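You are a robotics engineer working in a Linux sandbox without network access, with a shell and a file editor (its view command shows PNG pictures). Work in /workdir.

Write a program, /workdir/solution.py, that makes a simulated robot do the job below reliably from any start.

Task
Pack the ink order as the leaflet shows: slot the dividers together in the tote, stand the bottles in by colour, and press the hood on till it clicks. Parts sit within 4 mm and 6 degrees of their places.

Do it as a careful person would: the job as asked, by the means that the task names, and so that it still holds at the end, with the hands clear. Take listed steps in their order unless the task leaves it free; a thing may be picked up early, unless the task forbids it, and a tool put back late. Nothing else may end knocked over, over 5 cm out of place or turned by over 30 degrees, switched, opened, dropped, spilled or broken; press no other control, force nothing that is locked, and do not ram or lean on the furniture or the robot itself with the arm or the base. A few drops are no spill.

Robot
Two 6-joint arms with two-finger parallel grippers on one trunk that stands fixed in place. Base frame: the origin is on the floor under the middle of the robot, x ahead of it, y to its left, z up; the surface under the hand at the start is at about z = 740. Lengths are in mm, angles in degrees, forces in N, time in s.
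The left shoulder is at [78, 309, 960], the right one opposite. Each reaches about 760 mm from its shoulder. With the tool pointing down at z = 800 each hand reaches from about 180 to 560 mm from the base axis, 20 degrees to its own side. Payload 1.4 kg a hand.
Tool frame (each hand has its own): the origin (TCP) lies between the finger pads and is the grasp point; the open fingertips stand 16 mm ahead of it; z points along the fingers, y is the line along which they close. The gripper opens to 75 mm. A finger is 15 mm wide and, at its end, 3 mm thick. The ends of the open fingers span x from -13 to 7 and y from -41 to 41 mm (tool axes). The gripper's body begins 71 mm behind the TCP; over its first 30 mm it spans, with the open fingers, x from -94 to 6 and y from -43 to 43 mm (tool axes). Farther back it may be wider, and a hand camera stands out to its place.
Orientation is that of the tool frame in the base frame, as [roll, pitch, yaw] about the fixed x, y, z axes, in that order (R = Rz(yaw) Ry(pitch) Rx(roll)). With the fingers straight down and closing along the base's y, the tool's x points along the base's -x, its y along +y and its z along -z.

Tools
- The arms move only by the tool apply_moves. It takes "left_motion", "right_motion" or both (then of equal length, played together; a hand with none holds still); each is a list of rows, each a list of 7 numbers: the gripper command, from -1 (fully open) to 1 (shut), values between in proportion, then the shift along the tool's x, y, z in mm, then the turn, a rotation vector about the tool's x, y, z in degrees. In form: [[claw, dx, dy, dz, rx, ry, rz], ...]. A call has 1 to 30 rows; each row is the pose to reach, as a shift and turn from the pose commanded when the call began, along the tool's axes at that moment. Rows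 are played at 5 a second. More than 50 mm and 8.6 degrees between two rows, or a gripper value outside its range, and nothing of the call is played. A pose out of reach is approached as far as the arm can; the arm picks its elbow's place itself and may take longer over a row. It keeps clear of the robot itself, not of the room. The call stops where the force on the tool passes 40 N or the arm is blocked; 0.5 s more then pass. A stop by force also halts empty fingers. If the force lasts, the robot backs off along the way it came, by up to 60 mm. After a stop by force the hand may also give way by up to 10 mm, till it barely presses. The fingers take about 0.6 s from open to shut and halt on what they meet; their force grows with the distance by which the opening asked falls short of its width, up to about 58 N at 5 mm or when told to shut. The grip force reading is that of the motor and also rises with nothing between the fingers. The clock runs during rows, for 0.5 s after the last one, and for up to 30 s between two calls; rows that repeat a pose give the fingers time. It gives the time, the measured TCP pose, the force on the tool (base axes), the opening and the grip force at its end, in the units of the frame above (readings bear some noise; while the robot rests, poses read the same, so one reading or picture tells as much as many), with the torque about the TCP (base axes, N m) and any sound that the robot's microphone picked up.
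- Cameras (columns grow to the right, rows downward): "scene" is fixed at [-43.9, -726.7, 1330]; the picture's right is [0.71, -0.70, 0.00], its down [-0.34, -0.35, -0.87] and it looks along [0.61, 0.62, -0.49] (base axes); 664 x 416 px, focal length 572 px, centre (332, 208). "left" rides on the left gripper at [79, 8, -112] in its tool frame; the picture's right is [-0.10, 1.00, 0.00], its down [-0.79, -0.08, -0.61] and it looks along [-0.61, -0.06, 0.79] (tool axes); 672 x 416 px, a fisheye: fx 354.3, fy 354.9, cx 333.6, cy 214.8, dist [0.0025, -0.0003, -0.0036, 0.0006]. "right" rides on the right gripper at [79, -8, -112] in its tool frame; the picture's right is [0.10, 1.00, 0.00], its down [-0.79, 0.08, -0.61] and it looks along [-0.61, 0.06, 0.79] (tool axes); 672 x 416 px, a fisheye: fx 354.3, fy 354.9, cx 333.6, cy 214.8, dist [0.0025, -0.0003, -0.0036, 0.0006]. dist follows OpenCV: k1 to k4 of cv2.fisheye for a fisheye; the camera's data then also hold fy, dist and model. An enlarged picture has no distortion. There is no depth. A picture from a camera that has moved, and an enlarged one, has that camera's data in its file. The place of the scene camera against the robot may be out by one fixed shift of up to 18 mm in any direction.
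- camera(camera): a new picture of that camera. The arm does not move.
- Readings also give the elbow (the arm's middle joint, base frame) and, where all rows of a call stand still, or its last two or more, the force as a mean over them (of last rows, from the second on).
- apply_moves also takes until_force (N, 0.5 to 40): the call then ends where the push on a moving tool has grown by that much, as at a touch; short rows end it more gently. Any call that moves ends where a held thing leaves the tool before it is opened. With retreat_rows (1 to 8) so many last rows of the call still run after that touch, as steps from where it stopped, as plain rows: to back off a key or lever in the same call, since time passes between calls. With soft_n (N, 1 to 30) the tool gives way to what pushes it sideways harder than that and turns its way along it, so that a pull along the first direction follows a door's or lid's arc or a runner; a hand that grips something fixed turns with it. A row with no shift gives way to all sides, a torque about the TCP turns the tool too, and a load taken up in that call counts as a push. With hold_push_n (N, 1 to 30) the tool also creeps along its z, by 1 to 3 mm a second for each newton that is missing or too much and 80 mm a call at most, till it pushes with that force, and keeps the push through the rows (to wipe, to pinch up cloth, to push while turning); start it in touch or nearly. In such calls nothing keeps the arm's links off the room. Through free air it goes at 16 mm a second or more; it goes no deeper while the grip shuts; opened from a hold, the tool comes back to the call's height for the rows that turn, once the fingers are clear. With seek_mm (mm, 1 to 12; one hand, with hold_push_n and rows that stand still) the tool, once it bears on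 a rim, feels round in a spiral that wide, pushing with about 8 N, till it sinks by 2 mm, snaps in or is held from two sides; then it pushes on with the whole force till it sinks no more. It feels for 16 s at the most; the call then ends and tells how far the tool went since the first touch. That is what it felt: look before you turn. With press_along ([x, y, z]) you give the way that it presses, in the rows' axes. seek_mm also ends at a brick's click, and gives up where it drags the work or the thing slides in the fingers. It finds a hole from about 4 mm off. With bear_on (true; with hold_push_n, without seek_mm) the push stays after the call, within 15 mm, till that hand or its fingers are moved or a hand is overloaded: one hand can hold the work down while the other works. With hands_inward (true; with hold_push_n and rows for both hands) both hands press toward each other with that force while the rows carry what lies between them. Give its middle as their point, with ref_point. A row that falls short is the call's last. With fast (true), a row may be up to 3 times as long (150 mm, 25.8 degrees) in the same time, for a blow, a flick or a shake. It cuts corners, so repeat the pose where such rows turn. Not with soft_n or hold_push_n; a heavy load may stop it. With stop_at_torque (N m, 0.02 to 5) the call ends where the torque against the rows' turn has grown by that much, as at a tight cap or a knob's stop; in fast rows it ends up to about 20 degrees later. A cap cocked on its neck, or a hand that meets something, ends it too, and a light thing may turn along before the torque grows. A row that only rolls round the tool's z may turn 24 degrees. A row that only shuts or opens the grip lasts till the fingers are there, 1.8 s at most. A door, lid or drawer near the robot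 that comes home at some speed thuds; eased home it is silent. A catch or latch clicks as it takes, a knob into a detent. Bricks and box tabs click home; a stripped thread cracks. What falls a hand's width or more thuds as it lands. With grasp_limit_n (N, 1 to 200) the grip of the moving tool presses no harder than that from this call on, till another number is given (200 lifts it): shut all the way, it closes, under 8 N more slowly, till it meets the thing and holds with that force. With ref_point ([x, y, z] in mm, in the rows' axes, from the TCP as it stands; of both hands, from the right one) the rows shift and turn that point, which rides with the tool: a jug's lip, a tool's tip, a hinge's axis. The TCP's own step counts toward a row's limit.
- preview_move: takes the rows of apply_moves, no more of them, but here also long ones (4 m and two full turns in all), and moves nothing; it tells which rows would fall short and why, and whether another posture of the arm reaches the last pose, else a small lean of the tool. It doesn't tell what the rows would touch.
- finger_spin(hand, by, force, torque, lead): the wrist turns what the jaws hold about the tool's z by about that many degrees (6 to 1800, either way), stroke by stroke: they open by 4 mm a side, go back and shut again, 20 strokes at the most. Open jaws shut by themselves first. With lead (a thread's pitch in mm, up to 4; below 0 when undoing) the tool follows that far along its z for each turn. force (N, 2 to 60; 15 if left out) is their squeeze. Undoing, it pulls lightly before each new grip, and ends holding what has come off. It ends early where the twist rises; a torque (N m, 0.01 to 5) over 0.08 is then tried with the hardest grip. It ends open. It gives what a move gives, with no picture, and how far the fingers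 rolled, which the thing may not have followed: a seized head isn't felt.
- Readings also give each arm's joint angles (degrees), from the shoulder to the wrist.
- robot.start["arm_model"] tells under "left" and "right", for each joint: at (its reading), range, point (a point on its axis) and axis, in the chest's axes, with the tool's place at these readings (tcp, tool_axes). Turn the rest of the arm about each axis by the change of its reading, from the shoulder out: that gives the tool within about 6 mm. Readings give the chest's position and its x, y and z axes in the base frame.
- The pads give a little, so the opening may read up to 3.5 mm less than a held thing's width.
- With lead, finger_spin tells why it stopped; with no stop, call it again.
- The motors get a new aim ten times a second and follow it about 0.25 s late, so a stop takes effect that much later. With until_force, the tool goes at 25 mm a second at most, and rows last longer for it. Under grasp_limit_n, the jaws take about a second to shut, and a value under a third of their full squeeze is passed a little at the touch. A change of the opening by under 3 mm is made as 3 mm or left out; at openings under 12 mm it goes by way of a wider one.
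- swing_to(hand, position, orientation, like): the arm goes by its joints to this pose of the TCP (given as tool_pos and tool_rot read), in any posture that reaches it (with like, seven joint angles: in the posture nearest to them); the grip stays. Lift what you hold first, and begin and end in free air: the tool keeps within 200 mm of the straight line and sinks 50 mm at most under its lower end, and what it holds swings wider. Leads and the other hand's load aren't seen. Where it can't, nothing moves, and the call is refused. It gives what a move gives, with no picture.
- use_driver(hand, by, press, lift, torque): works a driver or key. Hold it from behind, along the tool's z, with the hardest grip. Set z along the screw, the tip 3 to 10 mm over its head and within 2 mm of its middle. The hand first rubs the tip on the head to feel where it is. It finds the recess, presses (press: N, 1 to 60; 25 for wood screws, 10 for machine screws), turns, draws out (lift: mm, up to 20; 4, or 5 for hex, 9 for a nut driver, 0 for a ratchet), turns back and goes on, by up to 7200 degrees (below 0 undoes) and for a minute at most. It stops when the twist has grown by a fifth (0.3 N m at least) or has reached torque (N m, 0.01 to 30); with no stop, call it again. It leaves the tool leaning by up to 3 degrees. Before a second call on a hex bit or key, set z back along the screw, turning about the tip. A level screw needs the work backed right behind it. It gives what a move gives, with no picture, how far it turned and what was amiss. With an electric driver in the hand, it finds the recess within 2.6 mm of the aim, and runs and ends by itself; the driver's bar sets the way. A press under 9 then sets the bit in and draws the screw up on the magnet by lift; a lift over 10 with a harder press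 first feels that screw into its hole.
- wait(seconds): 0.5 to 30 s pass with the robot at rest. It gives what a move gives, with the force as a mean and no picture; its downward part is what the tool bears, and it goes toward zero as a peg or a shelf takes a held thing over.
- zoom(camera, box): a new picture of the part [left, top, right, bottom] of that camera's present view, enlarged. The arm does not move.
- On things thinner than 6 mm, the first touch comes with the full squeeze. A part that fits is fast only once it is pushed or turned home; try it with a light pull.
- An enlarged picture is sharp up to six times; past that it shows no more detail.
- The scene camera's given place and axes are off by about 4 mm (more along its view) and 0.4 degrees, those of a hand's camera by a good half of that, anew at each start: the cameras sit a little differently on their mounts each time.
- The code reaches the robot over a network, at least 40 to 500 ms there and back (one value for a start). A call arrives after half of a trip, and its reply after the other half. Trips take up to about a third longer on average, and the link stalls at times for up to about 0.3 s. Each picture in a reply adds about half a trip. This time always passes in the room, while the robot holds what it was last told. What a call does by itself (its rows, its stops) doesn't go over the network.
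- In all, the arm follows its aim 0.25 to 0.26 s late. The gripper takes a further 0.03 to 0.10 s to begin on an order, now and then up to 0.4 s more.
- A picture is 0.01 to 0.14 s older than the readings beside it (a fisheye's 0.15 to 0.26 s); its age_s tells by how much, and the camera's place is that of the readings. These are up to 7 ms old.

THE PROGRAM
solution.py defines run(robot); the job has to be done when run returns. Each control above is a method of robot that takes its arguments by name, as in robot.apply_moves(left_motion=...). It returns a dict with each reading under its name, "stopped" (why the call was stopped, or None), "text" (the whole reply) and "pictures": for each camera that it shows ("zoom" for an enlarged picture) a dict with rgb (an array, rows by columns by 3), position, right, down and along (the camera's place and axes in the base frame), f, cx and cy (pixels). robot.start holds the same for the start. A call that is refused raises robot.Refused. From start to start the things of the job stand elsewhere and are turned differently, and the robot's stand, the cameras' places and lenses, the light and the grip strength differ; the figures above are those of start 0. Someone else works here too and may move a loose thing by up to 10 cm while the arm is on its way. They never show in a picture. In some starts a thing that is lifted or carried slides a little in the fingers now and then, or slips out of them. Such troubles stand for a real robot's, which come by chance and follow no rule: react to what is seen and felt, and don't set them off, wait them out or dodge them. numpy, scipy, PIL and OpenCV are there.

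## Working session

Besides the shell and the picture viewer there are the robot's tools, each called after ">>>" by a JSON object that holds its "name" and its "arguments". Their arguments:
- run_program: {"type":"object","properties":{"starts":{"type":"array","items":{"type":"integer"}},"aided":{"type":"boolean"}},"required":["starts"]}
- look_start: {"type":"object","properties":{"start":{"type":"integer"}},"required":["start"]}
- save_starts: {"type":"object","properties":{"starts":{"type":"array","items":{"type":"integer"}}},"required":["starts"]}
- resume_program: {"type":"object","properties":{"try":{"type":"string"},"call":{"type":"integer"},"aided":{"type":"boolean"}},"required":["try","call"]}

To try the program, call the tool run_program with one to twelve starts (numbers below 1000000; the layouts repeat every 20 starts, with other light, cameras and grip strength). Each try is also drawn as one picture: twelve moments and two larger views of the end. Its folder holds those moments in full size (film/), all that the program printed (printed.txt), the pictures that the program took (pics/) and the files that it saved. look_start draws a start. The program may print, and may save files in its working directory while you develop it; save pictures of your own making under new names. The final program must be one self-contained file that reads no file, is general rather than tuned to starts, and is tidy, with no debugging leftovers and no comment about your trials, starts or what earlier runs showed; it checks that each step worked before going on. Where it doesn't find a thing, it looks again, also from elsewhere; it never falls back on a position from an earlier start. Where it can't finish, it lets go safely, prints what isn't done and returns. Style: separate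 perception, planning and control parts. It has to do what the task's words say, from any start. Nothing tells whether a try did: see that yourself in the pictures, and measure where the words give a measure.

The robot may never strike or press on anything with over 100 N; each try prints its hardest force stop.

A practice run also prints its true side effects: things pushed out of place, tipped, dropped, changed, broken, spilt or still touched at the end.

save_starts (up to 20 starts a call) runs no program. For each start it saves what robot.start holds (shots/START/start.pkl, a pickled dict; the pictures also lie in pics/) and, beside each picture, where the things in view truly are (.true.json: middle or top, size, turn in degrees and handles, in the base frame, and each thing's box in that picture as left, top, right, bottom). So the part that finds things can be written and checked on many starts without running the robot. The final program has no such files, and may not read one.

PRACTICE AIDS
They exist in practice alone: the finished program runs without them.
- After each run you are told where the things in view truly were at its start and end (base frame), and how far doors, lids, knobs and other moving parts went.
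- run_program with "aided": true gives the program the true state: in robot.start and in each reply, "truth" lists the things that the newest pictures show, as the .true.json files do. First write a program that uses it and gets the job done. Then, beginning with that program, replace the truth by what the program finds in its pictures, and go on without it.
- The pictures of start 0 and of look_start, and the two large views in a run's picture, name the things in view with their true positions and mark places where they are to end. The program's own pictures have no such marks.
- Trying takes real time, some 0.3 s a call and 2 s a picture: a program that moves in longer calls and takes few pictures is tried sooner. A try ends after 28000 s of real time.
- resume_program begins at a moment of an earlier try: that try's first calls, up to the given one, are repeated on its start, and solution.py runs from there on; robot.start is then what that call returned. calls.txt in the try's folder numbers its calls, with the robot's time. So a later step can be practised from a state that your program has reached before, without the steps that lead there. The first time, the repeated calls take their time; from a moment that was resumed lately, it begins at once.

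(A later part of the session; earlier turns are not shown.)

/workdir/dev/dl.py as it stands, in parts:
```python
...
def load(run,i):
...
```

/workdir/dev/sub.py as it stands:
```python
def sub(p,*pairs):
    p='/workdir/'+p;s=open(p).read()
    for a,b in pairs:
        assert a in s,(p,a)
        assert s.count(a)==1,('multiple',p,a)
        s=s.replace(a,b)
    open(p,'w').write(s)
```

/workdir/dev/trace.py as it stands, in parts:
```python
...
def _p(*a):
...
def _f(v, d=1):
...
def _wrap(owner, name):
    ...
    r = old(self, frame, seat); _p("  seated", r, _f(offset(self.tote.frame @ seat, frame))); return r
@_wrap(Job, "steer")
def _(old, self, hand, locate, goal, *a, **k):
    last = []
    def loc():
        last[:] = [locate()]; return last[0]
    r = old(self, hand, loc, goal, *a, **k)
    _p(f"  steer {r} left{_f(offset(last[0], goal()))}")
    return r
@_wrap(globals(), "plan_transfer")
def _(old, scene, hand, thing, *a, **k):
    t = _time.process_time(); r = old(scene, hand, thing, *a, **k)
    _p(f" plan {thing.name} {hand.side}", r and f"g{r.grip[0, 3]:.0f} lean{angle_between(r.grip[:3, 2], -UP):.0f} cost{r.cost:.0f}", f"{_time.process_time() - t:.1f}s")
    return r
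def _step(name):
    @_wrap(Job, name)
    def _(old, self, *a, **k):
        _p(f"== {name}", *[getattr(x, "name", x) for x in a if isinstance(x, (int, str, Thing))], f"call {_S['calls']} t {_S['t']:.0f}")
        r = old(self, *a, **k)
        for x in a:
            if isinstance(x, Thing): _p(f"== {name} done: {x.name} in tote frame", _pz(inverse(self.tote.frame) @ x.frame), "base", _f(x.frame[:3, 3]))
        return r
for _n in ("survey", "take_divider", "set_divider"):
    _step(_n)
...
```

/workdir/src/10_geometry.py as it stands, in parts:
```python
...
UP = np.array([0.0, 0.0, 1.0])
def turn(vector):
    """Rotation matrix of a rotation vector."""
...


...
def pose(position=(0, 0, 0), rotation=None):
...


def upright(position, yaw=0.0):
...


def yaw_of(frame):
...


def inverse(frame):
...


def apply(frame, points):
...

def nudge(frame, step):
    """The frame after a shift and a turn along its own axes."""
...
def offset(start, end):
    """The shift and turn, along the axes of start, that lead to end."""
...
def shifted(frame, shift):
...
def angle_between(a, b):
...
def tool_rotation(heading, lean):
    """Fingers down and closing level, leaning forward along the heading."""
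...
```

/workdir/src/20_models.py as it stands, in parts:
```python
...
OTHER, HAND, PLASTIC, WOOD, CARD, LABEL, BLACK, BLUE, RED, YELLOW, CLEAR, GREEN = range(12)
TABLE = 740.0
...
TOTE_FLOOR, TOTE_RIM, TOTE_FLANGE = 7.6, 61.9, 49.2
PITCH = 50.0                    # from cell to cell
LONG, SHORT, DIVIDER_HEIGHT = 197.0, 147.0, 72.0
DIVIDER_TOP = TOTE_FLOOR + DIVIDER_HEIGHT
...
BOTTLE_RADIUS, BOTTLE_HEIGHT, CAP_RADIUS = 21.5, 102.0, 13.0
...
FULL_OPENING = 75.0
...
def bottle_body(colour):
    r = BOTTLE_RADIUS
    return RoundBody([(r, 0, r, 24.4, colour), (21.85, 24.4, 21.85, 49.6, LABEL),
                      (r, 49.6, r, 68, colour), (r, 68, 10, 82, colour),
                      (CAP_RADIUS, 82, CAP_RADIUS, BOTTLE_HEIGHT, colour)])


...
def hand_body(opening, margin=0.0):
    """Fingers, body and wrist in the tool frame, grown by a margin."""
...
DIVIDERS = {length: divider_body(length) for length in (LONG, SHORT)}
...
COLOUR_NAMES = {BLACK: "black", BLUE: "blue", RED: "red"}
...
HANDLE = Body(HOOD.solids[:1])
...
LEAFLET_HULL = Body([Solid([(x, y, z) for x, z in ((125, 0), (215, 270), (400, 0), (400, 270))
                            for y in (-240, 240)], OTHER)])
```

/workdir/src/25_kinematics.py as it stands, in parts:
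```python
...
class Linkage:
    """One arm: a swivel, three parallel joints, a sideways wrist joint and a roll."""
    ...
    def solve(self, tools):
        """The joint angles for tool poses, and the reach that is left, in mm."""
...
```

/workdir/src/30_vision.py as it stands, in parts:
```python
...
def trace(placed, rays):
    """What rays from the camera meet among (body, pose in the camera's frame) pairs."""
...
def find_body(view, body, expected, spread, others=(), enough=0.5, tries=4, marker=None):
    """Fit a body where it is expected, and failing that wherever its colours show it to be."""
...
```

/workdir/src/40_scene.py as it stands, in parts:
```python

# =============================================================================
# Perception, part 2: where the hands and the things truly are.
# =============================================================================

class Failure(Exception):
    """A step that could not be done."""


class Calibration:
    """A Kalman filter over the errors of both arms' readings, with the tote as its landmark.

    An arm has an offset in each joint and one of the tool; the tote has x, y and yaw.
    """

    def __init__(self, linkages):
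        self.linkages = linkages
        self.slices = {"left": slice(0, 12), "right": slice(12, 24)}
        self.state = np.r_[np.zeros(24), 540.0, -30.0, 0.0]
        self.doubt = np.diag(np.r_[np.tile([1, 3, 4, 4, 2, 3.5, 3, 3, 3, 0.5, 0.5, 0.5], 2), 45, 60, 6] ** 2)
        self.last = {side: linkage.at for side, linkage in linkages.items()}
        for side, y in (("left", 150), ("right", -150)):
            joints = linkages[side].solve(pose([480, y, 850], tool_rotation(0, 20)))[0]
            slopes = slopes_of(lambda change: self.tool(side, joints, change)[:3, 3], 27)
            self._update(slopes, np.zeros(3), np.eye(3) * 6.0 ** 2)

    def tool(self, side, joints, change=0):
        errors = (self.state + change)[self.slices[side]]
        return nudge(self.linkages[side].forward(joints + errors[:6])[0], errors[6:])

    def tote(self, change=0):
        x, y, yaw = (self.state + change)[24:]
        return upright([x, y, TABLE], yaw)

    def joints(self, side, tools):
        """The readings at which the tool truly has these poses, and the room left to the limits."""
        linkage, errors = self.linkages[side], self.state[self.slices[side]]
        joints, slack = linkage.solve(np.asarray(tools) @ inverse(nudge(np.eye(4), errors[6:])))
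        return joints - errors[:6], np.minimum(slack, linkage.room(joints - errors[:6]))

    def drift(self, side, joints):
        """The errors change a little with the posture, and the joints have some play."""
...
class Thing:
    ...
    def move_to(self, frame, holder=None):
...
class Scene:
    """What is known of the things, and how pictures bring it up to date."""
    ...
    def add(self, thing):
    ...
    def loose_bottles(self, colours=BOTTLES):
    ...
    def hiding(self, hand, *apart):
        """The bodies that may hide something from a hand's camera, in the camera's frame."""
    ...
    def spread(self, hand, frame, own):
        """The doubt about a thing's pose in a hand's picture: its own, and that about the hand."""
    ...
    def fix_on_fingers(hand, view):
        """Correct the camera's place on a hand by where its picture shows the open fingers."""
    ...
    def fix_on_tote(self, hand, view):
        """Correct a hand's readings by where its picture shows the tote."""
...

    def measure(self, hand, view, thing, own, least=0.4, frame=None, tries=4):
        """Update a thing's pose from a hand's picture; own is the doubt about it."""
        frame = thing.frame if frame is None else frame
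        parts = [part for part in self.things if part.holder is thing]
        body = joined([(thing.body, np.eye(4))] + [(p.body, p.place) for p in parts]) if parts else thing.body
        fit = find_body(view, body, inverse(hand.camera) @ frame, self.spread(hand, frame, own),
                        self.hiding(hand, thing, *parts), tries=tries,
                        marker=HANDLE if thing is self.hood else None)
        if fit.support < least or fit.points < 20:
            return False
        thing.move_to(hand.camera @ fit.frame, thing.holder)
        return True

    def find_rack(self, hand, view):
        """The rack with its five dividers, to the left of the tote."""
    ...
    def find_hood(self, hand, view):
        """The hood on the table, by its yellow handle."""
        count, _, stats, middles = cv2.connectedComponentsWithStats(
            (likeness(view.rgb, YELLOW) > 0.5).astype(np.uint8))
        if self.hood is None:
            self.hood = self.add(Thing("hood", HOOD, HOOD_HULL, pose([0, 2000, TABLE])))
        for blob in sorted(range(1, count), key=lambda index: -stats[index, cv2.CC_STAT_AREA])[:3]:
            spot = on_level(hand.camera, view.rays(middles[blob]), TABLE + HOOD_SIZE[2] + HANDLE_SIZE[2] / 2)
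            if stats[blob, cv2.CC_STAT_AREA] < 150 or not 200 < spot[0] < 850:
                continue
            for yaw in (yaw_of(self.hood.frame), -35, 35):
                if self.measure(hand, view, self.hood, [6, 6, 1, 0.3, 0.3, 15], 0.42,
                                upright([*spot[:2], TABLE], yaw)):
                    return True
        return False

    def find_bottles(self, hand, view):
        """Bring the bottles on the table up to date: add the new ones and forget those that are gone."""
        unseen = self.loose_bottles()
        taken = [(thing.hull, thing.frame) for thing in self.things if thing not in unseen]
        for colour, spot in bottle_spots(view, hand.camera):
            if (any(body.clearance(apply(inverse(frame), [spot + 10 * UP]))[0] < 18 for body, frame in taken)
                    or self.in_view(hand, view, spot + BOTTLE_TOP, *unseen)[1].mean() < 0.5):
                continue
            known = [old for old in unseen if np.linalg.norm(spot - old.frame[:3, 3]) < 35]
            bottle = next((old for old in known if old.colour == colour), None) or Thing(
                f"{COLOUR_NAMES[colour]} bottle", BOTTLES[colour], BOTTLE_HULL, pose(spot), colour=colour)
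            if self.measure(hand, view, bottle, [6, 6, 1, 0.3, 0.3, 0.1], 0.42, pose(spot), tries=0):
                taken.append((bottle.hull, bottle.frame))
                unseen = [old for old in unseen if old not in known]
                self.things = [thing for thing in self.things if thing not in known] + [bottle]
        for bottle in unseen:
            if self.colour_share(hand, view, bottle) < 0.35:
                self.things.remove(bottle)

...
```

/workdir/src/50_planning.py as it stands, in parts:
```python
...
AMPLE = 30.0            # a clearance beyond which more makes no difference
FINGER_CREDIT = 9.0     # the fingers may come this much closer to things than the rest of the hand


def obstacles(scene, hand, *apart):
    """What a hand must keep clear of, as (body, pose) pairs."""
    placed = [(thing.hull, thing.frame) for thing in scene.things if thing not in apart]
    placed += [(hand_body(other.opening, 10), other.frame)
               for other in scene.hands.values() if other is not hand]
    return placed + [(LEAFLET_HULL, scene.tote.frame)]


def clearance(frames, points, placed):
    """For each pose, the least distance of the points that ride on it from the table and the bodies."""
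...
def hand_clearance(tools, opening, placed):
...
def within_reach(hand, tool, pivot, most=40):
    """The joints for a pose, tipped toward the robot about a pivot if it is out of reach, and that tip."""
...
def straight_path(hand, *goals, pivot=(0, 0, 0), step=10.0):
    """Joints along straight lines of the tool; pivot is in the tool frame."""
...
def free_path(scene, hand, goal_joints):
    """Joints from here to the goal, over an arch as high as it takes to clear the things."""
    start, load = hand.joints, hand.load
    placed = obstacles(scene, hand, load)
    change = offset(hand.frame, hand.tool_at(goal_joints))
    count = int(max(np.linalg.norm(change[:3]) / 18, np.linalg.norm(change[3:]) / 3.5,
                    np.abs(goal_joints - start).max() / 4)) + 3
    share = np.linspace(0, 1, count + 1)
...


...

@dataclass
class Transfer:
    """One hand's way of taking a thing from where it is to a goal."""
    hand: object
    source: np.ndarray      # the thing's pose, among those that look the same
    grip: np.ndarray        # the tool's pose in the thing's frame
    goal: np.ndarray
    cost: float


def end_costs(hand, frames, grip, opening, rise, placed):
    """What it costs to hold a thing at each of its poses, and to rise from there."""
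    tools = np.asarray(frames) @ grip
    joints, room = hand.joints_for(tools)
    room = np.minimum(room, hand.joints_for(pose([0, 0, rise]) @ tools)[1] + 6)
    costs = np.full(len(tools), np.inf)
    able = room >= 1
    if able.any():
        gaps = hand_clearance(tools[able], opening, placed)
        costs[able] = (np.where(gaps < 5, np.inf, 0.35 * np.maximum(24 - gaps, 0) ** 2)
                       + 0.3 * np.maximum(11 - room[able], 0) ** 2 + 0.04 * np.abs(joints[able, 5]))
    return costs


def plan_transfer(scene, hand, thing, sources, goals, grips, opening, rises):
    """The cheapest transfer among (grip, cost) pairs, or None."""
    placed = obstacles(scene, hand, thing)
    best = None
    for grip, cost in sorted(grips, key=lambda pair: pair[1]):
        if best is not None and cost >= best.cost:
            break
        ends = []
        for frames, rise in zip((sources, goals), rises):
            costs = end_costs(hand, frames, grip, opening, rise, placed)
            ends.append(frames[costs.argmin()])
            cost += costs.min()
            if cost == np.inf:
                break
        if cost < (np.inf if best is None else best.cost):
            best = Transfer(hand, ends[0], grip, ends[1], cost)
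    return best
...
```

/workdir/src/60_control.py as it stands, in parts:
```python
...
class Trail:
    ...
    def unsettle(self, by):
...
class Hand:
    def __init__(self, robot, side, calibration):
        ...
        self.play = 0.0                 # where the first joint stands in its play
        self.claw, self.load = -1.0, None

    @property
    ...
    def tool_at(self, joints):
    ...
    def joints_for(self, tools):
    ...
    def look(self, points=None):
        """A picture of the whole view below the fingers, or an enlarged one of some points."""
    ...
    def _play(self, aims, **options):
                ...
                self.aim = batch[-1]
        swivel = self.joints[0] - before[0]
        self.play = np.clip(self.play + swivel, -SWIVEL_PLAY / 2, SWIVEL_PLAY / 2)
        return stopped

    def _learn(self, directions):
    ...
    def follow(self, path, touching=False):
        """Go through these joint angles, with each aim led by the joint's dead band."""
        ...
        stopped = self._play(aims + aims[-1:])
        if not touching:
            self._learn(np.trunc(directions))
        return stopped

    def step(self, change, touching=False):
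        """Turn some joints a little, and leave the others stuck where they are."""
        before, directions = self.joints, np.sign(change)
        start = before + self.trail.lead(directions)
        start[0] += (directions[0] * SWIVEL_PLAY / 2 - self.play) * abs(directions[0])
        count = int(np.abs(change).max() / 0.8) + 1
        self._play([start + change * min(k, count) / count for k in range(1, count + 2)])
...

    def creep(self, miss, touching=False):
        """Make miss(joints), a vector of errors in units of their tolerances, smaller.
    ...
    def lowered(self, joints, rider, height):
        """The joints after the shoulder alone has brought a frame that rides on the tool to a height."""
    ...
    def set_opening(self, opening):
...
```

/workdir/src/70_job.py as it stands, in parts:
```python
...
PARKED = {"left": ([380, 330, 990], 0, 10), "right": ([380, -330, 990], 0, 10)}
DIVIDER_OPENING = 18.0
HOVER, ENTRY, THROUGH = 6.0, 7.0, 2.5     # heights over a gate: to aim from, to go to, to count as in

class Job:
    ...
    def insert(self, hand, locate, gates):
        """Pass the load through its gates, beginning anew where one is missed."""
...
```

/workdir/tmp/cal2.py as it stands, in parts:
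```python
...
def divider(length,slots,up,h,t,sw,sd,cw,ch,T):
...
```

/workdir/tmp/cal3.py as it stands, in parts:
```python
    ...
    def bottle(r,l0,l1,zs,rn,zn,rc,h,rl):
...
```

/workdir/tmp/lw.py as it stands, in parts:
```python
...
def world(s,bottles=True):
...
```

```bash
cd /workdir; export OMP_NUM_THREADS=1; python - <<'E'
import sys,pickle; sys.path.insert(0,'dev')
from sub import sub
for k in (0,1):
    L=pickle.load(open(f'tmp/lay{k}.pkl','rb'));X=pickle.load(open(f'tmp/ex{k}.pkl','rb'))
    for s in L: L[s]['extra']=X[s]
    pickle.dump(L,open(f'tmp/lay{k}.pkl','wb'))
sub('src/20_models.py',('(r, 0, r, 24.4, colour)','(r, 0, r, 24.4, CLEAR)'))
s=open('src/50_planning.py').read()
i=s.index('@dataclass\nclass Transfer');j=s.index('@dataclass\nclass Gate')
s=s[:i]+'''@dataclass
class End:
    """Where a thing is taken from or put: the poses that will do, each with its cost."""
    thing: object
    options: list
    top: float              # the hand must also reach the thing with its foot at this height


@dataclass
class Transfer:
    """One hand's way of taking a thing from where it is to a goal."""
    hand: object
    thing: object
    source: np.ndarray      # the thing's pose, among those that look the same
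    grip: np.ndarray        # the tool's pose in the thing's frame
    goal: np.ndarray
    cost: float


def alike(frame, yaws, cost=0.0):
    return [(nudge(frame, [0, 0, 0, 0, 0, yaw]), cost) for yaw in yaws]


def rate_end(scene, hand, end, grips, opening):
    """For each grip the cost of the best option, by the room to move and to things, and that option."""
    frames, costs = (np.array(column) for column in zip(*end.options))
    tools = frames[:, None] @ np.array([grip for grip, _ in grips])
    raised = tools.copy()
    raised[..., 2, 3] += end.top - frames[:, None, 2, 3]
    joints, room = hand.joints_for(tools)
    room = np.minimum(room, hand.joints_for(raised)[1])
    gaps = np.zeros_like(room)
    if (room >= 1).any():
        gaps[room >= 1] = hand_clearance(tools[room >= 1], opening, obstacles(scene, end.thing))
    costs = (costs[:, None] + np.where(gaps < 5, np.inf, 0.35 * np.maximum(24 - gaps, 0) ** 2)
             + 0.15 * np.maximum(22 - room, 0) ** 2 + 0.04 * np.abs(joints[..., 5]) + 0.1 * np.abs(joints[..., 4] - 90))
    return costs.min(0), frames[costs.argmin(0)]


def plan_transfers(scene, hands, sources, goals, grips, opening):
    """For each source and each goal the cheapest transfer; hands and grips come with their costs."""
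    table = [[Transfer(None, source.thing, None, None, None, np.inf) for _ in goals] for source in sources]
    for hand, hand_cost in hands:
        rated = [[rate_end(scene, hand, end, grips, opening) for end in ends] for ends in (sources, goals)]
        for (i, (taking, taken)), (j, (putting, put)) in itertools.product(*map(enumerate, rated)):
            costs = hand_cost + taking + putting + [cost for _, cost in grips]
            k = costs.argmin()
            if costs[k] < table[i][j].cost:
                table[i][j] = Transfer(hand, sources[i].thing, taken[k], grips[k][0], put[k], costs[k])
    return table


def cheapest(transfers):
    return min(transfers, key=lambda transfer: transfer.cost)


def plan_divider(scene, dividers, seat, length):
    """A divider is gripped on its top edge between the slots, by fingers that lean along it.

    Far away it may be let go once it is in its guides, and go in leaning toward the robot.
    """
    spots = {LONG: {-85: 12, -70: 9, -25: 0, -12: 3, 0: 8, 12: 3, 25: 0}, SHORT: {-60: 11, -50: 9, -3: 0}}[length]
    grips = [(pose([x, 0, DIVIDER_HEIGHT - 10], tool_rotation(0, lean)), cost + 0.5 * abs(lean - 20))
             for x, cost in spots.items() for lean in np.arange(5, 71, 2.5)]
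    endings = [(0, 0, 0), (18, 0, 20), (34, 0, 30)]
    if length == LONG:
        endings += [(42, 0, 36)] + [(45, s * roll, 36 + 5 * roll) for roll in (4, 8, 10, 12) for s in (-1, 1)]
    options = [(frame @ pose([0, 0, height], turn([roll, 0, 0])), cost) for height, roll, cost in endings
               for frame, _ in alike(scene.tote.frame @ seat, (0, 180))]
    goal = End(None, options, TABLE + (TOTE_RIM if length == LONG else DIVIDER_TOP) + 5)
    sources = [End(divider, alike(divider.frame, (0, 180)), TABLE + 25) for divider in dividers]
    hands = [(scene.hands["left"], 0), (scene.hands["right"], 25)]
    return cheapest(row[0] for row in plan_transfers(scene, hands, sources, [goal], grips, DIVIDER_OPENING))


def bottle_end(bottle, position, top):
    return End(bottle, alike(pose(position), np.arange(-90, 91, 10)), TABLE + top)


def plan_bottle(scene, bottles, cells):
    """The next move: a bottle to the cell that is hardest to reach, or first to a better place on the table."""
    grips = [(pose([0, 0, BOTTLE_HEIGHT - 9], tool_rotation(0, lean)), 0.5 * abs(lean - 20))
             for lean in np.arange(10, 61, 2.5)]
    hands = [(scene.hands["right"], 0), (scene.hands["left"], 8)]
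    sources = [bottle_end(bottle, bottle.frame[:3, 3], 20) for bottle in bottles]
    goals = [bottle_end(None, apply(scene.tote.frame, cell), DIVIDER_TOP + 10) for cell in cells]
    table = plan_transfers(scene, hands, sources, goals, grips, BOTTLE_OPENING)
    cell = max(range(len(cells)), key=lambda j: cheapest(row[j] for row in table).cost)
    direct = cheapest(row[cell] for row in table)
    if direct.cost < RELAY_COST + 20:
        return direct, cells[cell]
    spots = [bottle_end(None, spot, 20) for spot in free_spots(scene, BOTTLE_RADIUS + 28)]
    onward = [row[0].cost for row in plan_transfers(scene, hands, spots, [goals[cell]], grips, BOTTLE_OPENING)]
    relays = [(transfer.cost + cost + RELAY_COST, transfer) for row in
              plan_transfers(scene, hands, sources, spots, grips, BOTTLE_OPENING) for transfer, cost in zip(row, onward)]
    cost, relay = min(relays, key=lambda pair: pair[0], default=(np.inf, None))
    return (relay, None) if cost < direct.cost else (direct, cells[cell])


def free_spots(scene, radius):
    """Places on the table with nothing near them."""
    spots = np.array([(x, y, TABLE) for x in range(360, 561, 50) for y in range(-420, 141, 56)], float)
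    gaps = np.min([body.clearance(apply(inverse(frame), spots + 10 * UP)) for body, frame in obstacles(scene)], 0)
    return spots[gaps > radius]


'''+s[j:]
open('src/50_planning.py','w').write(s)
sub('src/50_planning.py',('''def obstacles(scene, hand, *apart):
    """What a hand must keep clear of, as (body, pose) pairs."""
    placed = [(thing.hull, thing.frame) for thing in scene.things if thing not in apart]
    placed += [(hand_body(other.opening, 10), other.frame)
               for other in scene.hands.values() if other is not hand]
    return placed + [(LEAFLET_HULL, scene.tote.frame)]
''','''def obstacles(scene, *apart):
    """What a hand must keep clear of, as (body, pose) pairs."""
    placed = [(thing.hull, thing.frame) for thing in scene.things if thing not in apart]
    return placed + [(LEAFLET_HULL, scene.tote.frame)]
'''),('''    placed = obstacles(scene, hand, load)
''','''    placed = obstacles(scene, load) + [(hand_body(other.opening, 10), other.frame)
                                       for other in scene.hands.values() if other is not hand]
'''),('''than the rest of the hand
''','''than the rest of the hand
RELAY_COST = 45.0       # of setting a bottle down on its way
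DIVIDER_OPENING, BOTTLE_OPENING, HOOD_OPENING = 18.0, 44.0, 36.0
'''))
sub('src/70_job.py',('DIVIDER_OPENING = 18.0\n',''))
E
cat > tmp/f3.py <<'E'
from lw import *
CELLS={BLACK:[(0,y,7.6) for y in (-75,-25,25,75)],BLUE:[(x,y,7.6) for x in (-50,50) for y in (-25,25)],RED:[(x,y,7.6) for x in (-50,50) for y in (-75,75)]}
for s in range(int(sys.argv[1]),20,2):
    C,H,sc=world(s);out=[];t=time.process_time()
    for L,seat in [(LONG,upright([x,0,7.6],-90)) for x in (25,-25)]+[(SHORT,upright([0,y,7.6])) for y in (-50,0,50)]:
        p=plan_divider(sc,[d for d in sc.dividers if d.holder is sc.rack and d.body is DIVIDERS[L]],seat,L)
        if p.hand is None: out.append('NONE');continue
        e=offset(sc.tote.frame@seat,p.goal)
        out.append(f"{p.hand.side[0]}{sc.dividers.index(p.thing)}g{p.grip[0,3]:.0f}l{angle_between(p.grip[:3,2],-UP):.0f}"+(f"h{e[2]:.0f}r{angle_between(p.goal[:3,2],UP):.0f}" if e[2]>1 else '')+f"c{p.cost:.0f}");p.thing.move_to(sc.tote.frame@seat,sc.tote)
    out.append('|')
    for c,cells in CELLS.items():
        cells=list(cells)
        for k in range(9):
            if not cells: break
            p,cell=plan_bottle(sc,sc.loose_bottles([c]),cells)
            if p.hand is None: out.append('NONE');break
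            out.append(f"{p.hand.side[0]}{angle_between(p.grip[:3,2],-UP):.0f}c{p.cost:.0f}"+('' if cell else '>'))
            p.thing.move_to(p.goal,sc.tote if cell else None)
            if cell: cells.remove(cell)
    print(s,*out,'%.0fs'%(time.process_time()-t),flush=True)
E
python tmp/f3.py 0 > tmp/l0.txt 2>&1 & python tmp/f3.py 1 > tmp/l1.txt 2>&1; wait; cat tmp/l0.txt tmp/l1.txt | sort -n | cut -c1-260
```

```text
0 l4g-70l48h34r0c70 l3g-25l33c14 l2g-60l33c33 l1g-60l23c28 l0g-60l23c28 | r50c40 r30c43 r48c41 r45c43 r53c39 r48c49 r60c35 r20c41 r58c68 r40c42 r45c42 r25c38 6s
1 l4g-70l48h34r0c71 l3g-25l33c14 l2g-60l33c34 l1g-60l23c29 l0g-60l23c28 | r60c35 r55c39 r58c39 r50c42 r48c39 r40c43 r60c37 r28c43 r58c67 r40c43 r43c42 r25c38 7s
2 l3g-85l48h34r0c70 l4g-25l33c13 l2g-60l33c33 l1g-60l23c28 l0g-60l23c27 | r50c38 r48c41 r45c42 r45c41 r48c39 r40c43 r53c40 r50c84 r55c61 r40c43 r40c43 r25c38 7s
3 l4g-85l50h42r0c86 l3g-70l33c24 l2g-60l43h34r0c70 l1g-60l33c35 l0g-60l23c29 | r55c40 r25c42 r48c41 r45c45 r53c39 r45c42 r60c37 r20c41 r55c51 r33c44 r25c38 r60c101 8s
4 l4g-85l50h42r0c84 l3g-70l33c23 l2g-60l43c56 l1g-60l33c34 l0g-60l23c29 | r60c36 r48c41 r45c42 r55c40 r53c39 r45c42 r55c40 r60c55 r55c51 r33c44 r25c38 r33c43 4s
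5 l3g-70l48h34r0c71 l4g-25l33c13 l2g-60l33c32 l1g-60l23c27 l0g-60l23c27 | r50c40 r48c42 r45c42 r45c41 r48c39 r40c43 r60c36 r28c43 r58c67 r40c43 r40c43 r25c38 7s
6 l4g-85l50h42r0c86 l3g-70l33c24 l2g-3l55h34r0c71 l1g-60l33c34 l0g-60l23c29 | r50c39 r43c43 r38c43 r20c41 r53c39 r45c42 r20c41 r20c41 r55c51 r33c44 r25c38 r25c36 4s
7 l3g-70l48h34r0c71 l4g-25l33c14 l1g-60l33c32 l2g-60l23c27 l0g-60l23c26 | r50c40 r43c43 r45c44 r60c53 r48c39 r40c43 r60c35 r40c42 r58c68 r40c44 r40c42 r60c134 10s
8 l3g-70l48h34r0c71 l4g-25l33c13 l2g-60l33c32 l1g-60l23c27 l0g-60l23c27 | r53c38 r48c41 r45c43 r45c44 r48c39 r40c42 r60c35 r40c42 r58c68 r40c43 r40c43 r43c43 7s
9 l4g-70l48h34r0c70 l3g-25l33c14 l2g-60l33c33 l1g-60l23c28 l0g-60l23c28 | r48c39 r48c41 r45c41 r50c44 r53c39 r48c49 r58c36 r28c43 r58c67 r40c42 r45c42 r25c38 7s
10 l4g-70l48h34r0c71 l3g-25l33c15 l2g-60l33c34 l1g-60l23c29 l0g-60l23c28 | r48c41 r48c42 r45c44 r58c69 r48c39 r40c43 r60c35 r20c41 r58c67 r40c43 r43c42 r40c42 8s
11 l4g-85l50h42r0c85 l3g-70l33c24 l2g-60l43h34r0c70 l1g-60l33c34 l0g-60l23c29 | r60c40 r48c41 r45c42 r20c41 r53c39 r45c42 r50c40 r20c41 r55c51 r33c44 r25c38 r25c36 4s
12 l4g-85l50h42r0c86 l3g-70l33c24 l2g-60l45c50 l1g-60l33c35 l0g-60l23c29 | r58c38 r60c41 r20c41 r48c41 r53c39 r45c42 r60c37 r43c47 r55c51 r33c44 r25c38 r40c43 4s
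13 l4g-85l50h45r4c97 l3g-85l40h18r0c49 r0g-60l33h18r0c72 l2g-60l45c43 l1g-60l33c33 | r60c35 r20c41 r48c42 r30c44 r53c38 r45c42 r20c40 r50c50 r40c48 r30c44 r25c37 r43c43 3s
14 l3g12l50c51 l4g-25l25c8 l2g-60l25c28 l1g-60l23c27 l0g-3l23c20 | r55c39 r48c41 r45c41 r48c45 r53c43 r45c41 r60c36 r53c50 l55c58 r40c43 r40c42 r40c42 4s
15 l4g-70l48h34r0c70 l3g-25l33c14 l2g-60l33c33 l1g-60l23c28 l0g-60l23c28 | r60c38 r48c41 r45c42 r45c41 r48c39 r40c43 r60c35 r60c51 r58c67 r40c43 r40c43 r40c43 6s
16 l3g-85l48h34r0c71 l4g-25l33c13 l2g-60l33c32 l1g-60l23c27 l0g-60l23c27 | r48c40 r48c42 r45c42 r45c43 r48c39 r40c43 r60c35 r25c42 r58c67 r40c43 r40c43 r25c38 6s
17 l4g-70l48h34r0c70 l3g-25l33c14 l2g-60l33c33 l1g-60l23c28 l0g-60l23c28 | r55c37 r48c42 r45c42 r45c44 r48c39 r40c43 r60c35 r45c46 r58c67 r40c43 r33c43 r25c38 6s
18 l4g-70l48h34r0c71 l3g-25l33c14 l2g-60l33c34 l1g-60l23c28 l0g-60l23c28 | r50c40 r43c43 r45c42 r45c41 r48c39 r40c43 r60c35 r43c43 r58c67 r40c43 r38c43 r25c38 6s
19 l4g-85l50h45r12c138 l3g-85l50h42r0c88 r0g-60l38c61 l2g-60l43c40 l1g-60l35c34 | r60c35 r50c41 r43c43 r55c110 r53c39 r48c46 r58c38 r60c135 r58c76 r55c48 r43c43 r43c43 12s
```

```bash
cd /workdir; export OMP_NUM_THREADS=1; python - <<'E'
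import sys; sys.path.insert(0,'dev')
from sub import sub
s=open('src/50_planning.py').read()
i=s.index('@dataclass\nclass Gate')
s=s[:i]+'''@dataclass
class Gate:
    """A level that a point of a thing has to pass on its way in; poses are in the tote's frame."""
    key: list               # that point, in the thing's frame
    goal: np.ndarray        # the thing's pose as it passes
    tolerances: list = ()   # of its shift and turn about the point; the third is for the hovering height
    way: list = ()          # or else the poses by which it feels its way through


def divider_gates(seat, length, roll):
    """A divider goes in with its front raised and a little ahead, is drawn back to the wall, and is levelled."""
    end = length / 2

    def tipped(along, ahead, level, tip):
        lifted = seat @ pose([ahead + along, 0, level - TOTE_FLOOR], turn([roll, 0, 0]) @ turn([0, -tip, 0]))
        return lifted @ pose([-along, 0, 0])

    if length == LONG:
        first = Gate([-end, 0, 0], tipped(-end, 3, TOTE_RIM, 4), [2, 1.5, 3, 2, 1.3, 0.9])
        stations = [(-4, 3, 3.2), (-3, -7, 0.5) if abs(roll) > 5 else (-3, -12, 1)]
    else:
        first = Gate([0, 0, 0], tipped(0, 4.5, DIVIDER_TOP, 5.5), [2.5, 1.5, 3, 1.5, 2, 1.5])
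        stations = [(4, 4, 5), (-4, 2, 4.5), (-3, -14, 2)]
    way = [tipped(end, ahead, TOTE_RIM + level, tip) for ahead, level, tip in stations]
    return [first, Gate([end, 0, 0], tipped(end, 0, TOTE_RIM, 0), way=way)]


def bottle_gates(seat):
    return [Gate([0, 0, 0], shifted(seat, DIVIDER_HEIGHT * UP), [1.1, 1.1, 3, 1.6, 1.6, 30])]


def plan_press(scene, point):
    """A hand, and its pose with the shut fingertips on a point."""
    grips = [(pose(rotation=tool_rotation(0, lean)) @ pose([2, 0, -16]), abs(lean - 10.0))
             for lean in np.arange(5, 51, 2.5)]
    end = End(None, alike(pose(point + 10 * UP), np.arange(-60, 61, 5)), point[2] + 25)
    hands = [(hand, 0) for hand in scene.hands.values()]
    best = plan_transfers(scene, hands, [end], [end], grips, 0)[0][0]
    if best.hand is None:
        raise Failure("no hand can press there")
    return best.hand, shifted(best.goal @ best.grip, -10 * UP)
'''
open('src/50_planning.py','w').write(s)
sub('src/50_planning.py',('tool_rotation(0, lean)), 0.5 * abs(lean - 20))\n             for lean in np.arange(10, 61, 2.5)]','tool_rotation(0, lean)), 0.025 * (lean - 20) ** 2)\n             for lean in np.arange(10, 61, 2.5)]'),('RELAY_COST + 20','RELAY_COST + 40'))
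sub('src/40_scene.py',('''    def measure(self, hand, view, thing, own, least=0.4, frame=None, tries=4):
        """Update a thing's pose from a hand's picture; own is the doubt about it."""
        frame = thing.frame if frame is None else frame
''','''    def measure(self, hand, view, thing, own, least=0.4, guesses=None, tries=4):
        """Update a thing's pose from a hand's picture; own is the doubt about each guess at it."""
'''),('''        fit = find_body(view, body, inverse(hand.camera) @ frame, self.spread(hand, frame, own),
                        self.hiding(hand, thing, *parts), tries=tries,
                        marker=HANDLE if thing is self.hood else None)
''','''        others, marker = self.hiding(hand, thing, *parts), HANDLE if thing is self.hood else None
        fit = max((find_body(view, body, inverse(hand.camera) @ guess, self.spread(hand, guess, own), others,
                             tries=tries, marker=marker) for guess in guesses or [thing.frame]),
                  key=lambda found: found.support * min(found.points, 60))
'''),('0.42, pose(spot), tries=0)','0.42, [pose(spot)], tries=0)'),('upright([*spot[:2], TABLE], yaw)):','[upright([*spot[:2], TABLE], yaw)]):'))
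sub('src/60_control.py',('''        before, directions = self.joints, np.sign(change)
        start = before + self.trail.lead(directions)
''','''        before, directions = self.joints, np.sign(change)
        lead, lag = self.trail.lead(directions), self.linkage.solve(self.aim)[0] - before
        start = before + np.where(self.stuck * directions > 0, directions * np.maximum(directions * lead, directions * lag), lead)
'''),('''        if not touching:
            self._learn(directions * (directions * (self.joints - before) > 0.2))
''','''        moved = directions * (self.joints - before)
        self.stuck = directions * (moved < 0.4 * np.abs(change))
        if not touching:
            self._learn(directions * (moved > 0.2))
'''),('''        self.claw, self.load = -1.0, None
''','''        self.stuck = np.zeros(6)        # the ways that joints failed to go at the last step
        self.claw, self.load = -1.0, None
'''),('''        swivel = self.joints[0] - before[0]
''','''        swivel, self.stuck = self.joints[0] - before[0], np.zeros(6)
'''))
open('src/70_job.py','w').write('''

# =============================================================================
# The job.
# =============================================================================

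# Places to look from, for the left hand: position beside the tote's foot, heading, lean.
TOTE_VIEW = ([-65, 115, 240], -20, 20)
RACK_VIEW = ([-55, 260, 240], 0, 20)
WATCH = {LONG: ([-160, 130, 200], -35, 45), SHORT: ([-70, 225, 235], -60, 50)}
# The same in the base frame.
PARKED = ([370, 340, 990], 0, 10)
BOTTLE_VIEWS = [([410, 340, 1000], 0, 14), ([520, 340, 985], 0, 22), ([440, 450, 1000], -25, 20),
                ([440, 200, 1000], 15, 20)]
HOVER, ENTRY, THROUGH = 6.0, 7.0, 2.0     # heights at a gate: to aim from, to go to, to count as in
CELLS = {BLACK: [(0, y * PITCH, TOTE_FLOOR) for y in (-1.5, -0.5, 0.5, 1.5)],
         BLUE: [(x * PITCH, y * PITCH, TOTE_FLOOR) for x in (-1, 1) for y in (-0.5, 0.5)],
         RED: [(x * PITCH, y * PITCH, TOTE_FLOOR) for x in (-1, 1) for y in (-1.5, 1.5)]}


class Job:
    def __init__(self, robot):
        calibration = Calibration({side: Linkage(robot.start, side) for side in ("left", "right")})
        self.left, self.right = (Hand(robot, side, calibration) for side in ("left", "right"))
        self.scene = Scene(calibration, {"left": self.left, "right": self.right})
        self.tote = self.scene.tote

    # ---- moving about ----

    def other(self, hand):
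        return self.right if hand is self.left else self.left

    def travel(self, hand, tool, pivot=(0, 0, 0)):
        joints, _ = within_reach(hand, tool, apply(tool, pivot))
        if joints is None:
            raise Failure(f"the {hand.side} hand cannot reach there")
        if np.abs(joints - hand.joints).max() > 2 and hand.follow(free_path(self.scene, hand, joints)):
            raise Failure(f"the {hand.side} hand met something on its way")

    def stand(self, hand, place, origin=(0, 0, 0)):
        """Go to a place given for the left hand; the right one goes to its mirror image."""
        (x, y, z), heading, lean = place
        side = 1 if hand is self.left else -1
        self.travel(hand, pose(np.add(origin, [x, side * y, z]), tool_rotation(side * heading, lean)))

    def stand_by_tote(self, hand, place):
        self.stand(hand, place, self.tote.frame[:3, 3])

    def rise(self, hand, height, pivot=(0, 0, 0)):
        hand.follow(straight_path(hand, shifted(hand.frame, height * UP), pivot=pivot))

    def steer(self, hand, locate, goal, tolerances, rounds):
        """Creep until the tool is at goal(), which locate() brings up to date.  Tells whether it is."""
        for attempt in range(rounds + 1):
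            locate()

            def miss(joints):
                return offset(goal(), hand.tool_at(joints)) / tolerances

            if np.abs(miss(hand.joints)).max() <= 1:
                return True
            if attempt == rounds or not hand.creep(miss):
                return False

    def grasp(self, hand, thing):
        hand.set_opening(0)
        thing.move_to(thing.frame, hand)
        hand.load = thing
        hand.trail.unsettle(0.25)

    def release(self, hand, opening, holder):
        hand.load.move_to(hand.load.frame, holder)
        hand.load = None
        hand.set_opening(opening)
        hand.trail.unsettle(0.25)

    # ---- putting things into the tote ----

    def height_over(self, thing, gate):
        return apply(thing.frame, gate.key)[2] - apply(self.tote.frame @ gate.goal, gate.key)[2]

    def enter(self, hand, locate, gate):
        """Lower the load through a gate.  Tells whether it went in.

        Only the shoulder moves on the way in, so the place where the load will cross the
        gate's level is known beforehand; the other joints set that place while it hovers.
        """
        load, patience, pushes = hand.load, 0, 0
        for _ in range(24):
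            rider, target = load.place @ pose(gate.key), self.tote.frame @ gate.goal @ pose(gate.key)
            level, height = target[2, 3], self.height_over(load, gate)

            def miss(joints):
                errors = offset(target, hand.tool_at(hand.lowered(joints, rider, level)) @ rider)
                errors[2] = (hand.tool_at(joints) @ rider)[2, 3] - level - HOVER
                return errors / gate.tolerances

            def lower(to):
                hand.step(hand.lowered(hand.joints, rider, level + to) - hand.joints, touching=height < 2 or to < 0)

            aligned = np.abs(np.delete(miss(hand.joints), 2)).max() <= 1 + 0.1 * patience
            if height < -THROUGH:
                return True
            if height < 2 and (pushes >= 2 or not pushes and not aligned):
                lower(HOVER + 2)
                patience, pushes = 0, 0
            elif height < 2 or aligned and height < 3 * HOVER or patience >= 6 or not hand.creep(miss):
                lower(-ENTRY)
                pushes += 1
            else:
                patience, pushes = patience + 1, 0
            locate()
        return False

    def feel_through(self, hand, locate, gate):
        """Lead the load along a gate's way; the soft wrist lets it slide along what it meets."""
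        tools = [self.tote.frame @ frame @ inverse(hand.load.place) for frame in gate.way]
        hand.follow(straight_path(hand, *tools, step=2.5), touching=True)
        locate()
        return self.height_over(hand.load, gate) < -THROUGH

    def hover(self, hand, gate, height):
        """Carry the load to some height over a gate."""
        self.travel(hand, shifted(self.tote.frame @ gate.goal, height * UP) @ inverse(hand.load.place),
                    apply(hand.load.place, gate.key))

    def insert(self, hand, locate, gates):
        """Pass the load through its gates, beginning anew where one is missed."""
        for _ in range(4):
            locate()
            if all((self.feel_through if gate.way else self.enter)(hand, locate, gate) for gate in gates):
                return
            start = shifted(self.tote.frame @ gates[0].goal, 2 * HOVER * UP)
            hand.follow(straight_path(hand, start @ inverse(hand.load.place)), touching=True)
        raise Failure(f"the {hand.load.name} did not go in")

    def sink(self, hand, locate, goal, level_at):
        """Take the load down to a pose, in line with it from some height on.  Tells whether it is there."""
        for overshoot in (3, 7, 12):
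            frame = self.tote.frame @ goal
            height = min(level_at, hand.load.frame[2, 3] - frame[2, 3])
            tools = [shifted(frame, h * UP) @ inverse(hand.load.place) for h in (height, -overshoot)]
            hand.follow(straight_path(hand, *tools, step=4.0), touching=True)
            if self.seated(locate(), goal):
                return True
        return False

    def seated(self, frame, seat):
        errors = offset(self.tote.frame @ seat, frame)
        return np.abs(errors[:2]).max() < 4 and errors[2] < 2 and np.abs(errors[3:5]).max() < 3.5

    # ---- finding things ----

    def survey(self):
        scene = self.scene
        self.travel(self.right, pose([470, -130, 980], tool_rotation(25, 20)))
        view = self.right.look()
        scene.fix_on_fingers(self.right, view)
        scene.fix_on_tote(self.right, view)
        self.survey_bottles()
        self.stand_by_tote(self.right, WATCH[LONG])
        scene.fix_on_tote(self.right, self.right.look())
        self.stand_by_tote(self.left, TOTE_VIEW)
        view = self.left.look()
        scene.fix_on_fingers(self.left, view)
        scene.fix_on_tote(self.left, view)
        self.stand_by_tote(self.left, RACK_VIEW)
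        if not scene.find_rack(self.left, self.left.look()):
            raise Failure("the rack was not found")
        self.stand(self.left, ([480, 450, 980], 15, 20))
        if not scene.find_hood(self.left, self.left.look()):
            raise Failure("the hood was not found")

    def survey_bottles(self):
        for place in BOTTLE_VIEWS:
            self.stand(self.right, place)
            view = self.right.look()
            self.scene.fix_on_tote(self.right, view)
            self.scene.find_bottles(self.right, view)
            if sum(thing.colour in CELLS for thing in self.scene.things) == 12:
                return

    def watch(self, watcher, thing, guesses=None):
        """Measure a thing against the tote, both in one picture."""
        points = np.vstack([apply(t.frame, t.body.corners) for t in (self.tote, thing)])
        view = watcher.look(points)
        if not (self.scene.fix_on_tote(watcher, view)
                and self.scene.measure(watcher, view, thing, [3, 3, 3, 1.5, 1.5, 1.5], 0.25, guesses, 0 if guesses else 4)):
            raise Failure(f"the {thing.name} could not be seen at the tote")
        return thing.frame

    # ---- dividers ----

    def take_divider(self, divider, plan):
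        hand, scene = plan.hand, self.scene
        divider.move_to(plan.source, scene.rack)

        def locate():
            if not scene.measure(hand, hand.look(), scene.rack, [2, 2, 1, 0.3, 0.3, 1]):
                raise Failure("the rack was not found")

        def above(height):
            return lambda: shifted(divider.frame @ plan.grip, height * UP)

        hand.claw = 1 - 2 * DIVIDER_OPENING / FULL_OPENING
        self.travel(hand, above(55)())
        self.steer(hand, locate, above(34), [4, 2, 4, 2, 2, 2], 3)
        self.steer(hand, locate, above(0), [2.5, 1.5, 2.5, 1.2, 1.5, 1.2], 3)
        self.grasp(hand, divider)
        self.rise(hand, 35)

    def set_divider(self, divider, plan, seat, length):
        hand, watcher = plan.hand, self.other(plan.hand)
        if (self.tote.frame @ seat)[:3, 0] @ plan.goal[:3, 0] < 0:
            seat = seat @ upright([0, 0, 0], 180)
        _, _, height, roll, _, _ = offset(self.tote.frame @ seat, plan.goal)
        gates = divider_gates(seat, length, roll)

        def locate():
            return self.watch(watcher, divider)

        self.hover(hand, gates[0], 3 * HOVER)
        self.scene.fix_on_tote(hand, hand.look())
        self.stand_by_tote(watcher, WATCH[length])
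        self.insert(hand, locate, gates)
        if height < 40:
            self.sink(hand, locate, shifted(seat, height * UP), TOTE_RIM - TOTE_FLOOR - 20 - height)
        if abs(roll) > 5:
            self.right_up(hand, seat)
        else:
            self.release(hand, DIVIDER_OPENING, self.tote)
        self.rise(hand, max(45 - height, 30))
        self.settle(divider, watcher, seat, length)

    def right_up(self, hand, seat):
        """Let a leaning divider go, and push it upright with the finger that it leans on."""
        across = (self.tote.frame @ seat)[:3, 1]
        gap = across @ ((self.tote.frame @ seat)[:3, 3] - hand.frame[:3, 3])
        self.release(hand, 12, self.tote)
        hand.follow(straight_path(hand, shifted(hand.frame, (gap + 4.5 * np.sign(gap)) * across), step=2.0), touching=True)

    def settle(self, divider, watcher, seat, length):
        """See that a divider stands on the tote's floor; push it down if it does not."""
        for _ in range(4):
            guesses = [shifted(self.tote.frame @ seat, height * UP) for height in range(0, 50, 9)]
            if self.seated(self.watch(watcher, divider, guesses + [divider.frame]), seat):
                return
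            raised = np.sign(divider.frame[2, 0]) * (abs(divider.frame[2, 0]) > 0.03)
            along = 68 * raised or (20 if length == LONG else 0)
            top = [along, 0, DIVIDER_HEIGHT]
            self.press(apply(divider.frame, top), apply(self.tote.frame @ seat, top) - 5 * UP)
            self.stand(self.other(watcher), PARKED)
            self.stand_by_tote(watcher, WATCH[length])
        raise Failure(f"the {divider.name} does not stand on the tote's floor")

    def press(self, point, end):
        """Set shut fingertips on a point and move them to another."""
        hand, tool = plan_press(self.scene, point)
        self.stand(self.other(hand), PARKED)
        hand.claw = 1.0
        self.travel(hand, shifted(tool, 25 * UP))
        self.steer(hand, lambda: self.scene.fix_on_tote(hand, hand.look()), lambda: shifted(tool, 8 * UP),
                   [2, 1.5, 3, 3, 3, 3], 3)
        hand.follow(straight_path(hand, tool, shifted(tool, end - point), step=3.0), touching=True)
        self.rise(hand, 40)

    def pack_divider(self, seat, length):
        waiting = [d for d in self.scene.dividers if d.holder is self.scene.rack and d.body is DIVIDERS[length]]
        plan = plan_divider(self.scene, waiting, seat, length)
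        if plan.hand is None:
            raise Failure(f"no way was found to put a {waiting[0].name} in")
        if plan.hand is self.right:
            self.stand(self.left, ([330, 480, 1000], 20, 10))
        else:
            self.stand_by_tote(self.right, WATCH[length])
        self.take_divider(plan.thing, plan)
        self.set_divider(plan.thing, plan, seat, length)

    # ---- bottles ----

    def take_bottle(self, bottle, plan):
        hand, scene = plan.hand, self.scene

        def locate():
            if not scene.measure(hand, hand.look(), bottle, [3, 3, 1, 0.3, 0.3, 0.1], 0.35):
                raise Failure(f"the {bottle.name} was not where it had been")

        def above(height):
            return lambda: pose(bottle.frame[:3, 3] + height * UP, plan.source[:3, :3]) @ plan.grip

        bottle.move_to(plan.source)
        hand.claw = 1 - 2 * BOTTLE_OPENING / FULL_OPENING
        self.travel(hand, above(45)())
        self.steer(hand, locate, above(40), [9, 9, 12, 4, 4, 4], 2)
        hand.follow(straight_path(hand, above(28)(), above(0)()))
        self.steer(hand, locate, above(0), [3, 2.5, 2.5, 2, 2.5, 4], 3)
        self.grasp(hand, bottle)
        self.rise(hand, BOTTLE_HEIGHT + 15, bottle.place[:3, 3])

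    def see_held(self, hand):
        """Measure the load and the tote in the hand's own picture."""
        view = hand.look()
        self.scene.fix_on_tote(hand, view)
        if not self.scene.measure(hand, view, hand.load, [1.5, 1.5, 1.5, 1, 1, 0.1], 0.3):
            raise Failure(f"the {hand.load.name} could not be seen in the hand")
        return hand.load.frame

    def set_bottle(self, bottle, plan, cell):
        hand = plan.hand
        seat = upright(cell, yaw_of(inverse(self.tote.frame) @ plan.goal))
        gates = bottle_gates(seat)
        self.hover(hand, gates[0], 42)
        self.insert(hand, lambda: self.see_held(hand), gates)
        if not self.sink(hand, lambda: self.see_held(hand), seat, 55):
            raise Failure(f"the {bottle.name} did not go down in its cell")
        self.release(hand, BOTTLE_OPENING - 4, self.tote)
        self.rise(hand, 45)

    def stand_bottle(self, bottle, plan):
        """Set a bottle down on the table."""
        hand = plan.hand
        self.travel(hand, shifted(plan.goal, 30 * UP) @ inverse(bottle.place), bottle.place[:3, 3])
        self.see_held(hand)
        hand.follow(straight_path(hand, shifted(plan.goal, -4 * UP) @ inverse(bottle.place), step=3.0), touching=True)
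        self.release(hand, BOTTLE_OPENING, None)
        bottle.move_to(pose([*bottle.frame[:2, 3], TABLE]))
        self.rise(hand, 45)

    def pack_bottles(self, colour):
        cells = list(CELLS[colour])
        while cells:
            plan, cell = plan_bottle(self.scene, self.scene.loose_bottles([colour]), cells)
            if plan.hand is None:
                raise Failure(f"no way was found to put a {COLOUR_NAMES[colour]} bottle in")
            self.stand(self.other(plan.hand), PARKED)
            self.take_bottle(plan.thing, plan)
            if cell is None:
                self.stand_bottle(plan.thing, plan)
            else:
                self.set_bottle(plan.thing, plan, cell)
                cells.remove(cell)

    def do(self):
        self.survey()
        for x in (PITCH / 2, -PITCH / 2):
            self.pack_divider(upright([x, 0, TOTE_FLOOR], -90), LONG)
        for y in (-PITCH, 0, PITCH):
            self.pack_divider(upright([0, y, TOTE_FLOOR]), SHORT)
        self.stand(self.left, PARKED)
        self.survey_bottles()
        for colour in CELLS:
            self.pack_bottles(colour)


def run(robot):
    try:
        Job(robot).do()
    except Failure as failure:
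        print("Not finished:", failure)
''')
s=open('dev/trace.py').read()
i=s.index('@_wrap(Job, "steer")');j=s.index('def _step(')
s=s[:i]+'''@_wrap(Job, "steer")
def _(old, self, hand, locate, goal, *a, **k):
    r = old(self, hand, locate, goal, *a, **k)
    _p(f"  steer {r} left{_f(offset(hand.frame, goal()))}")
    return r
def _plan(r):
    return f"{r.thing.name} {r.hand.side} g{r.grip[0, 3]:.0f} lean{angle_between(r.grip[:3, 2], -UP):.0f} cost{r.cost:.0f} from{_f(r.source[:2, 3], 0)} to{_f(r.goal[:3, 3], 0)} tilt{angle_between(r.goal[:3, 2], UP):.0f}" if r.hand else "none"
@_wrap(globals(), "plan_divider")
def _(old, *a, **k):
    r = old(*a, **k); _p(" plan", _plan(r)); return r
@_wrap(globals(), "plan_bottle")
def _(old, *a, **k):
    r = old(*a, **k); _p(" plan", _plan(r[0]), r[1]); return r
@_wrap(Scene, "find_bottles")
def _(old, self, *a, **k):
    r = old(self, *a, **k); _p("  bottles", *[b.name[:3] + _f(b.frame[:2, 3], 0) for b in self.loose_bottles()], len(self.loose_bottles())); return r
'''+s[j:]
s=s.replace('("survey", "take_divider", "set_divider")','("survey", "take_divider", "set_divider", "take_bottle", "set_bottle", "stand_bottle", "press", "right_up")')
open('dev/trace.py','w').write(s)
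E
./mk.sh dev/trace.py
```

```text
1826 solution.py
```

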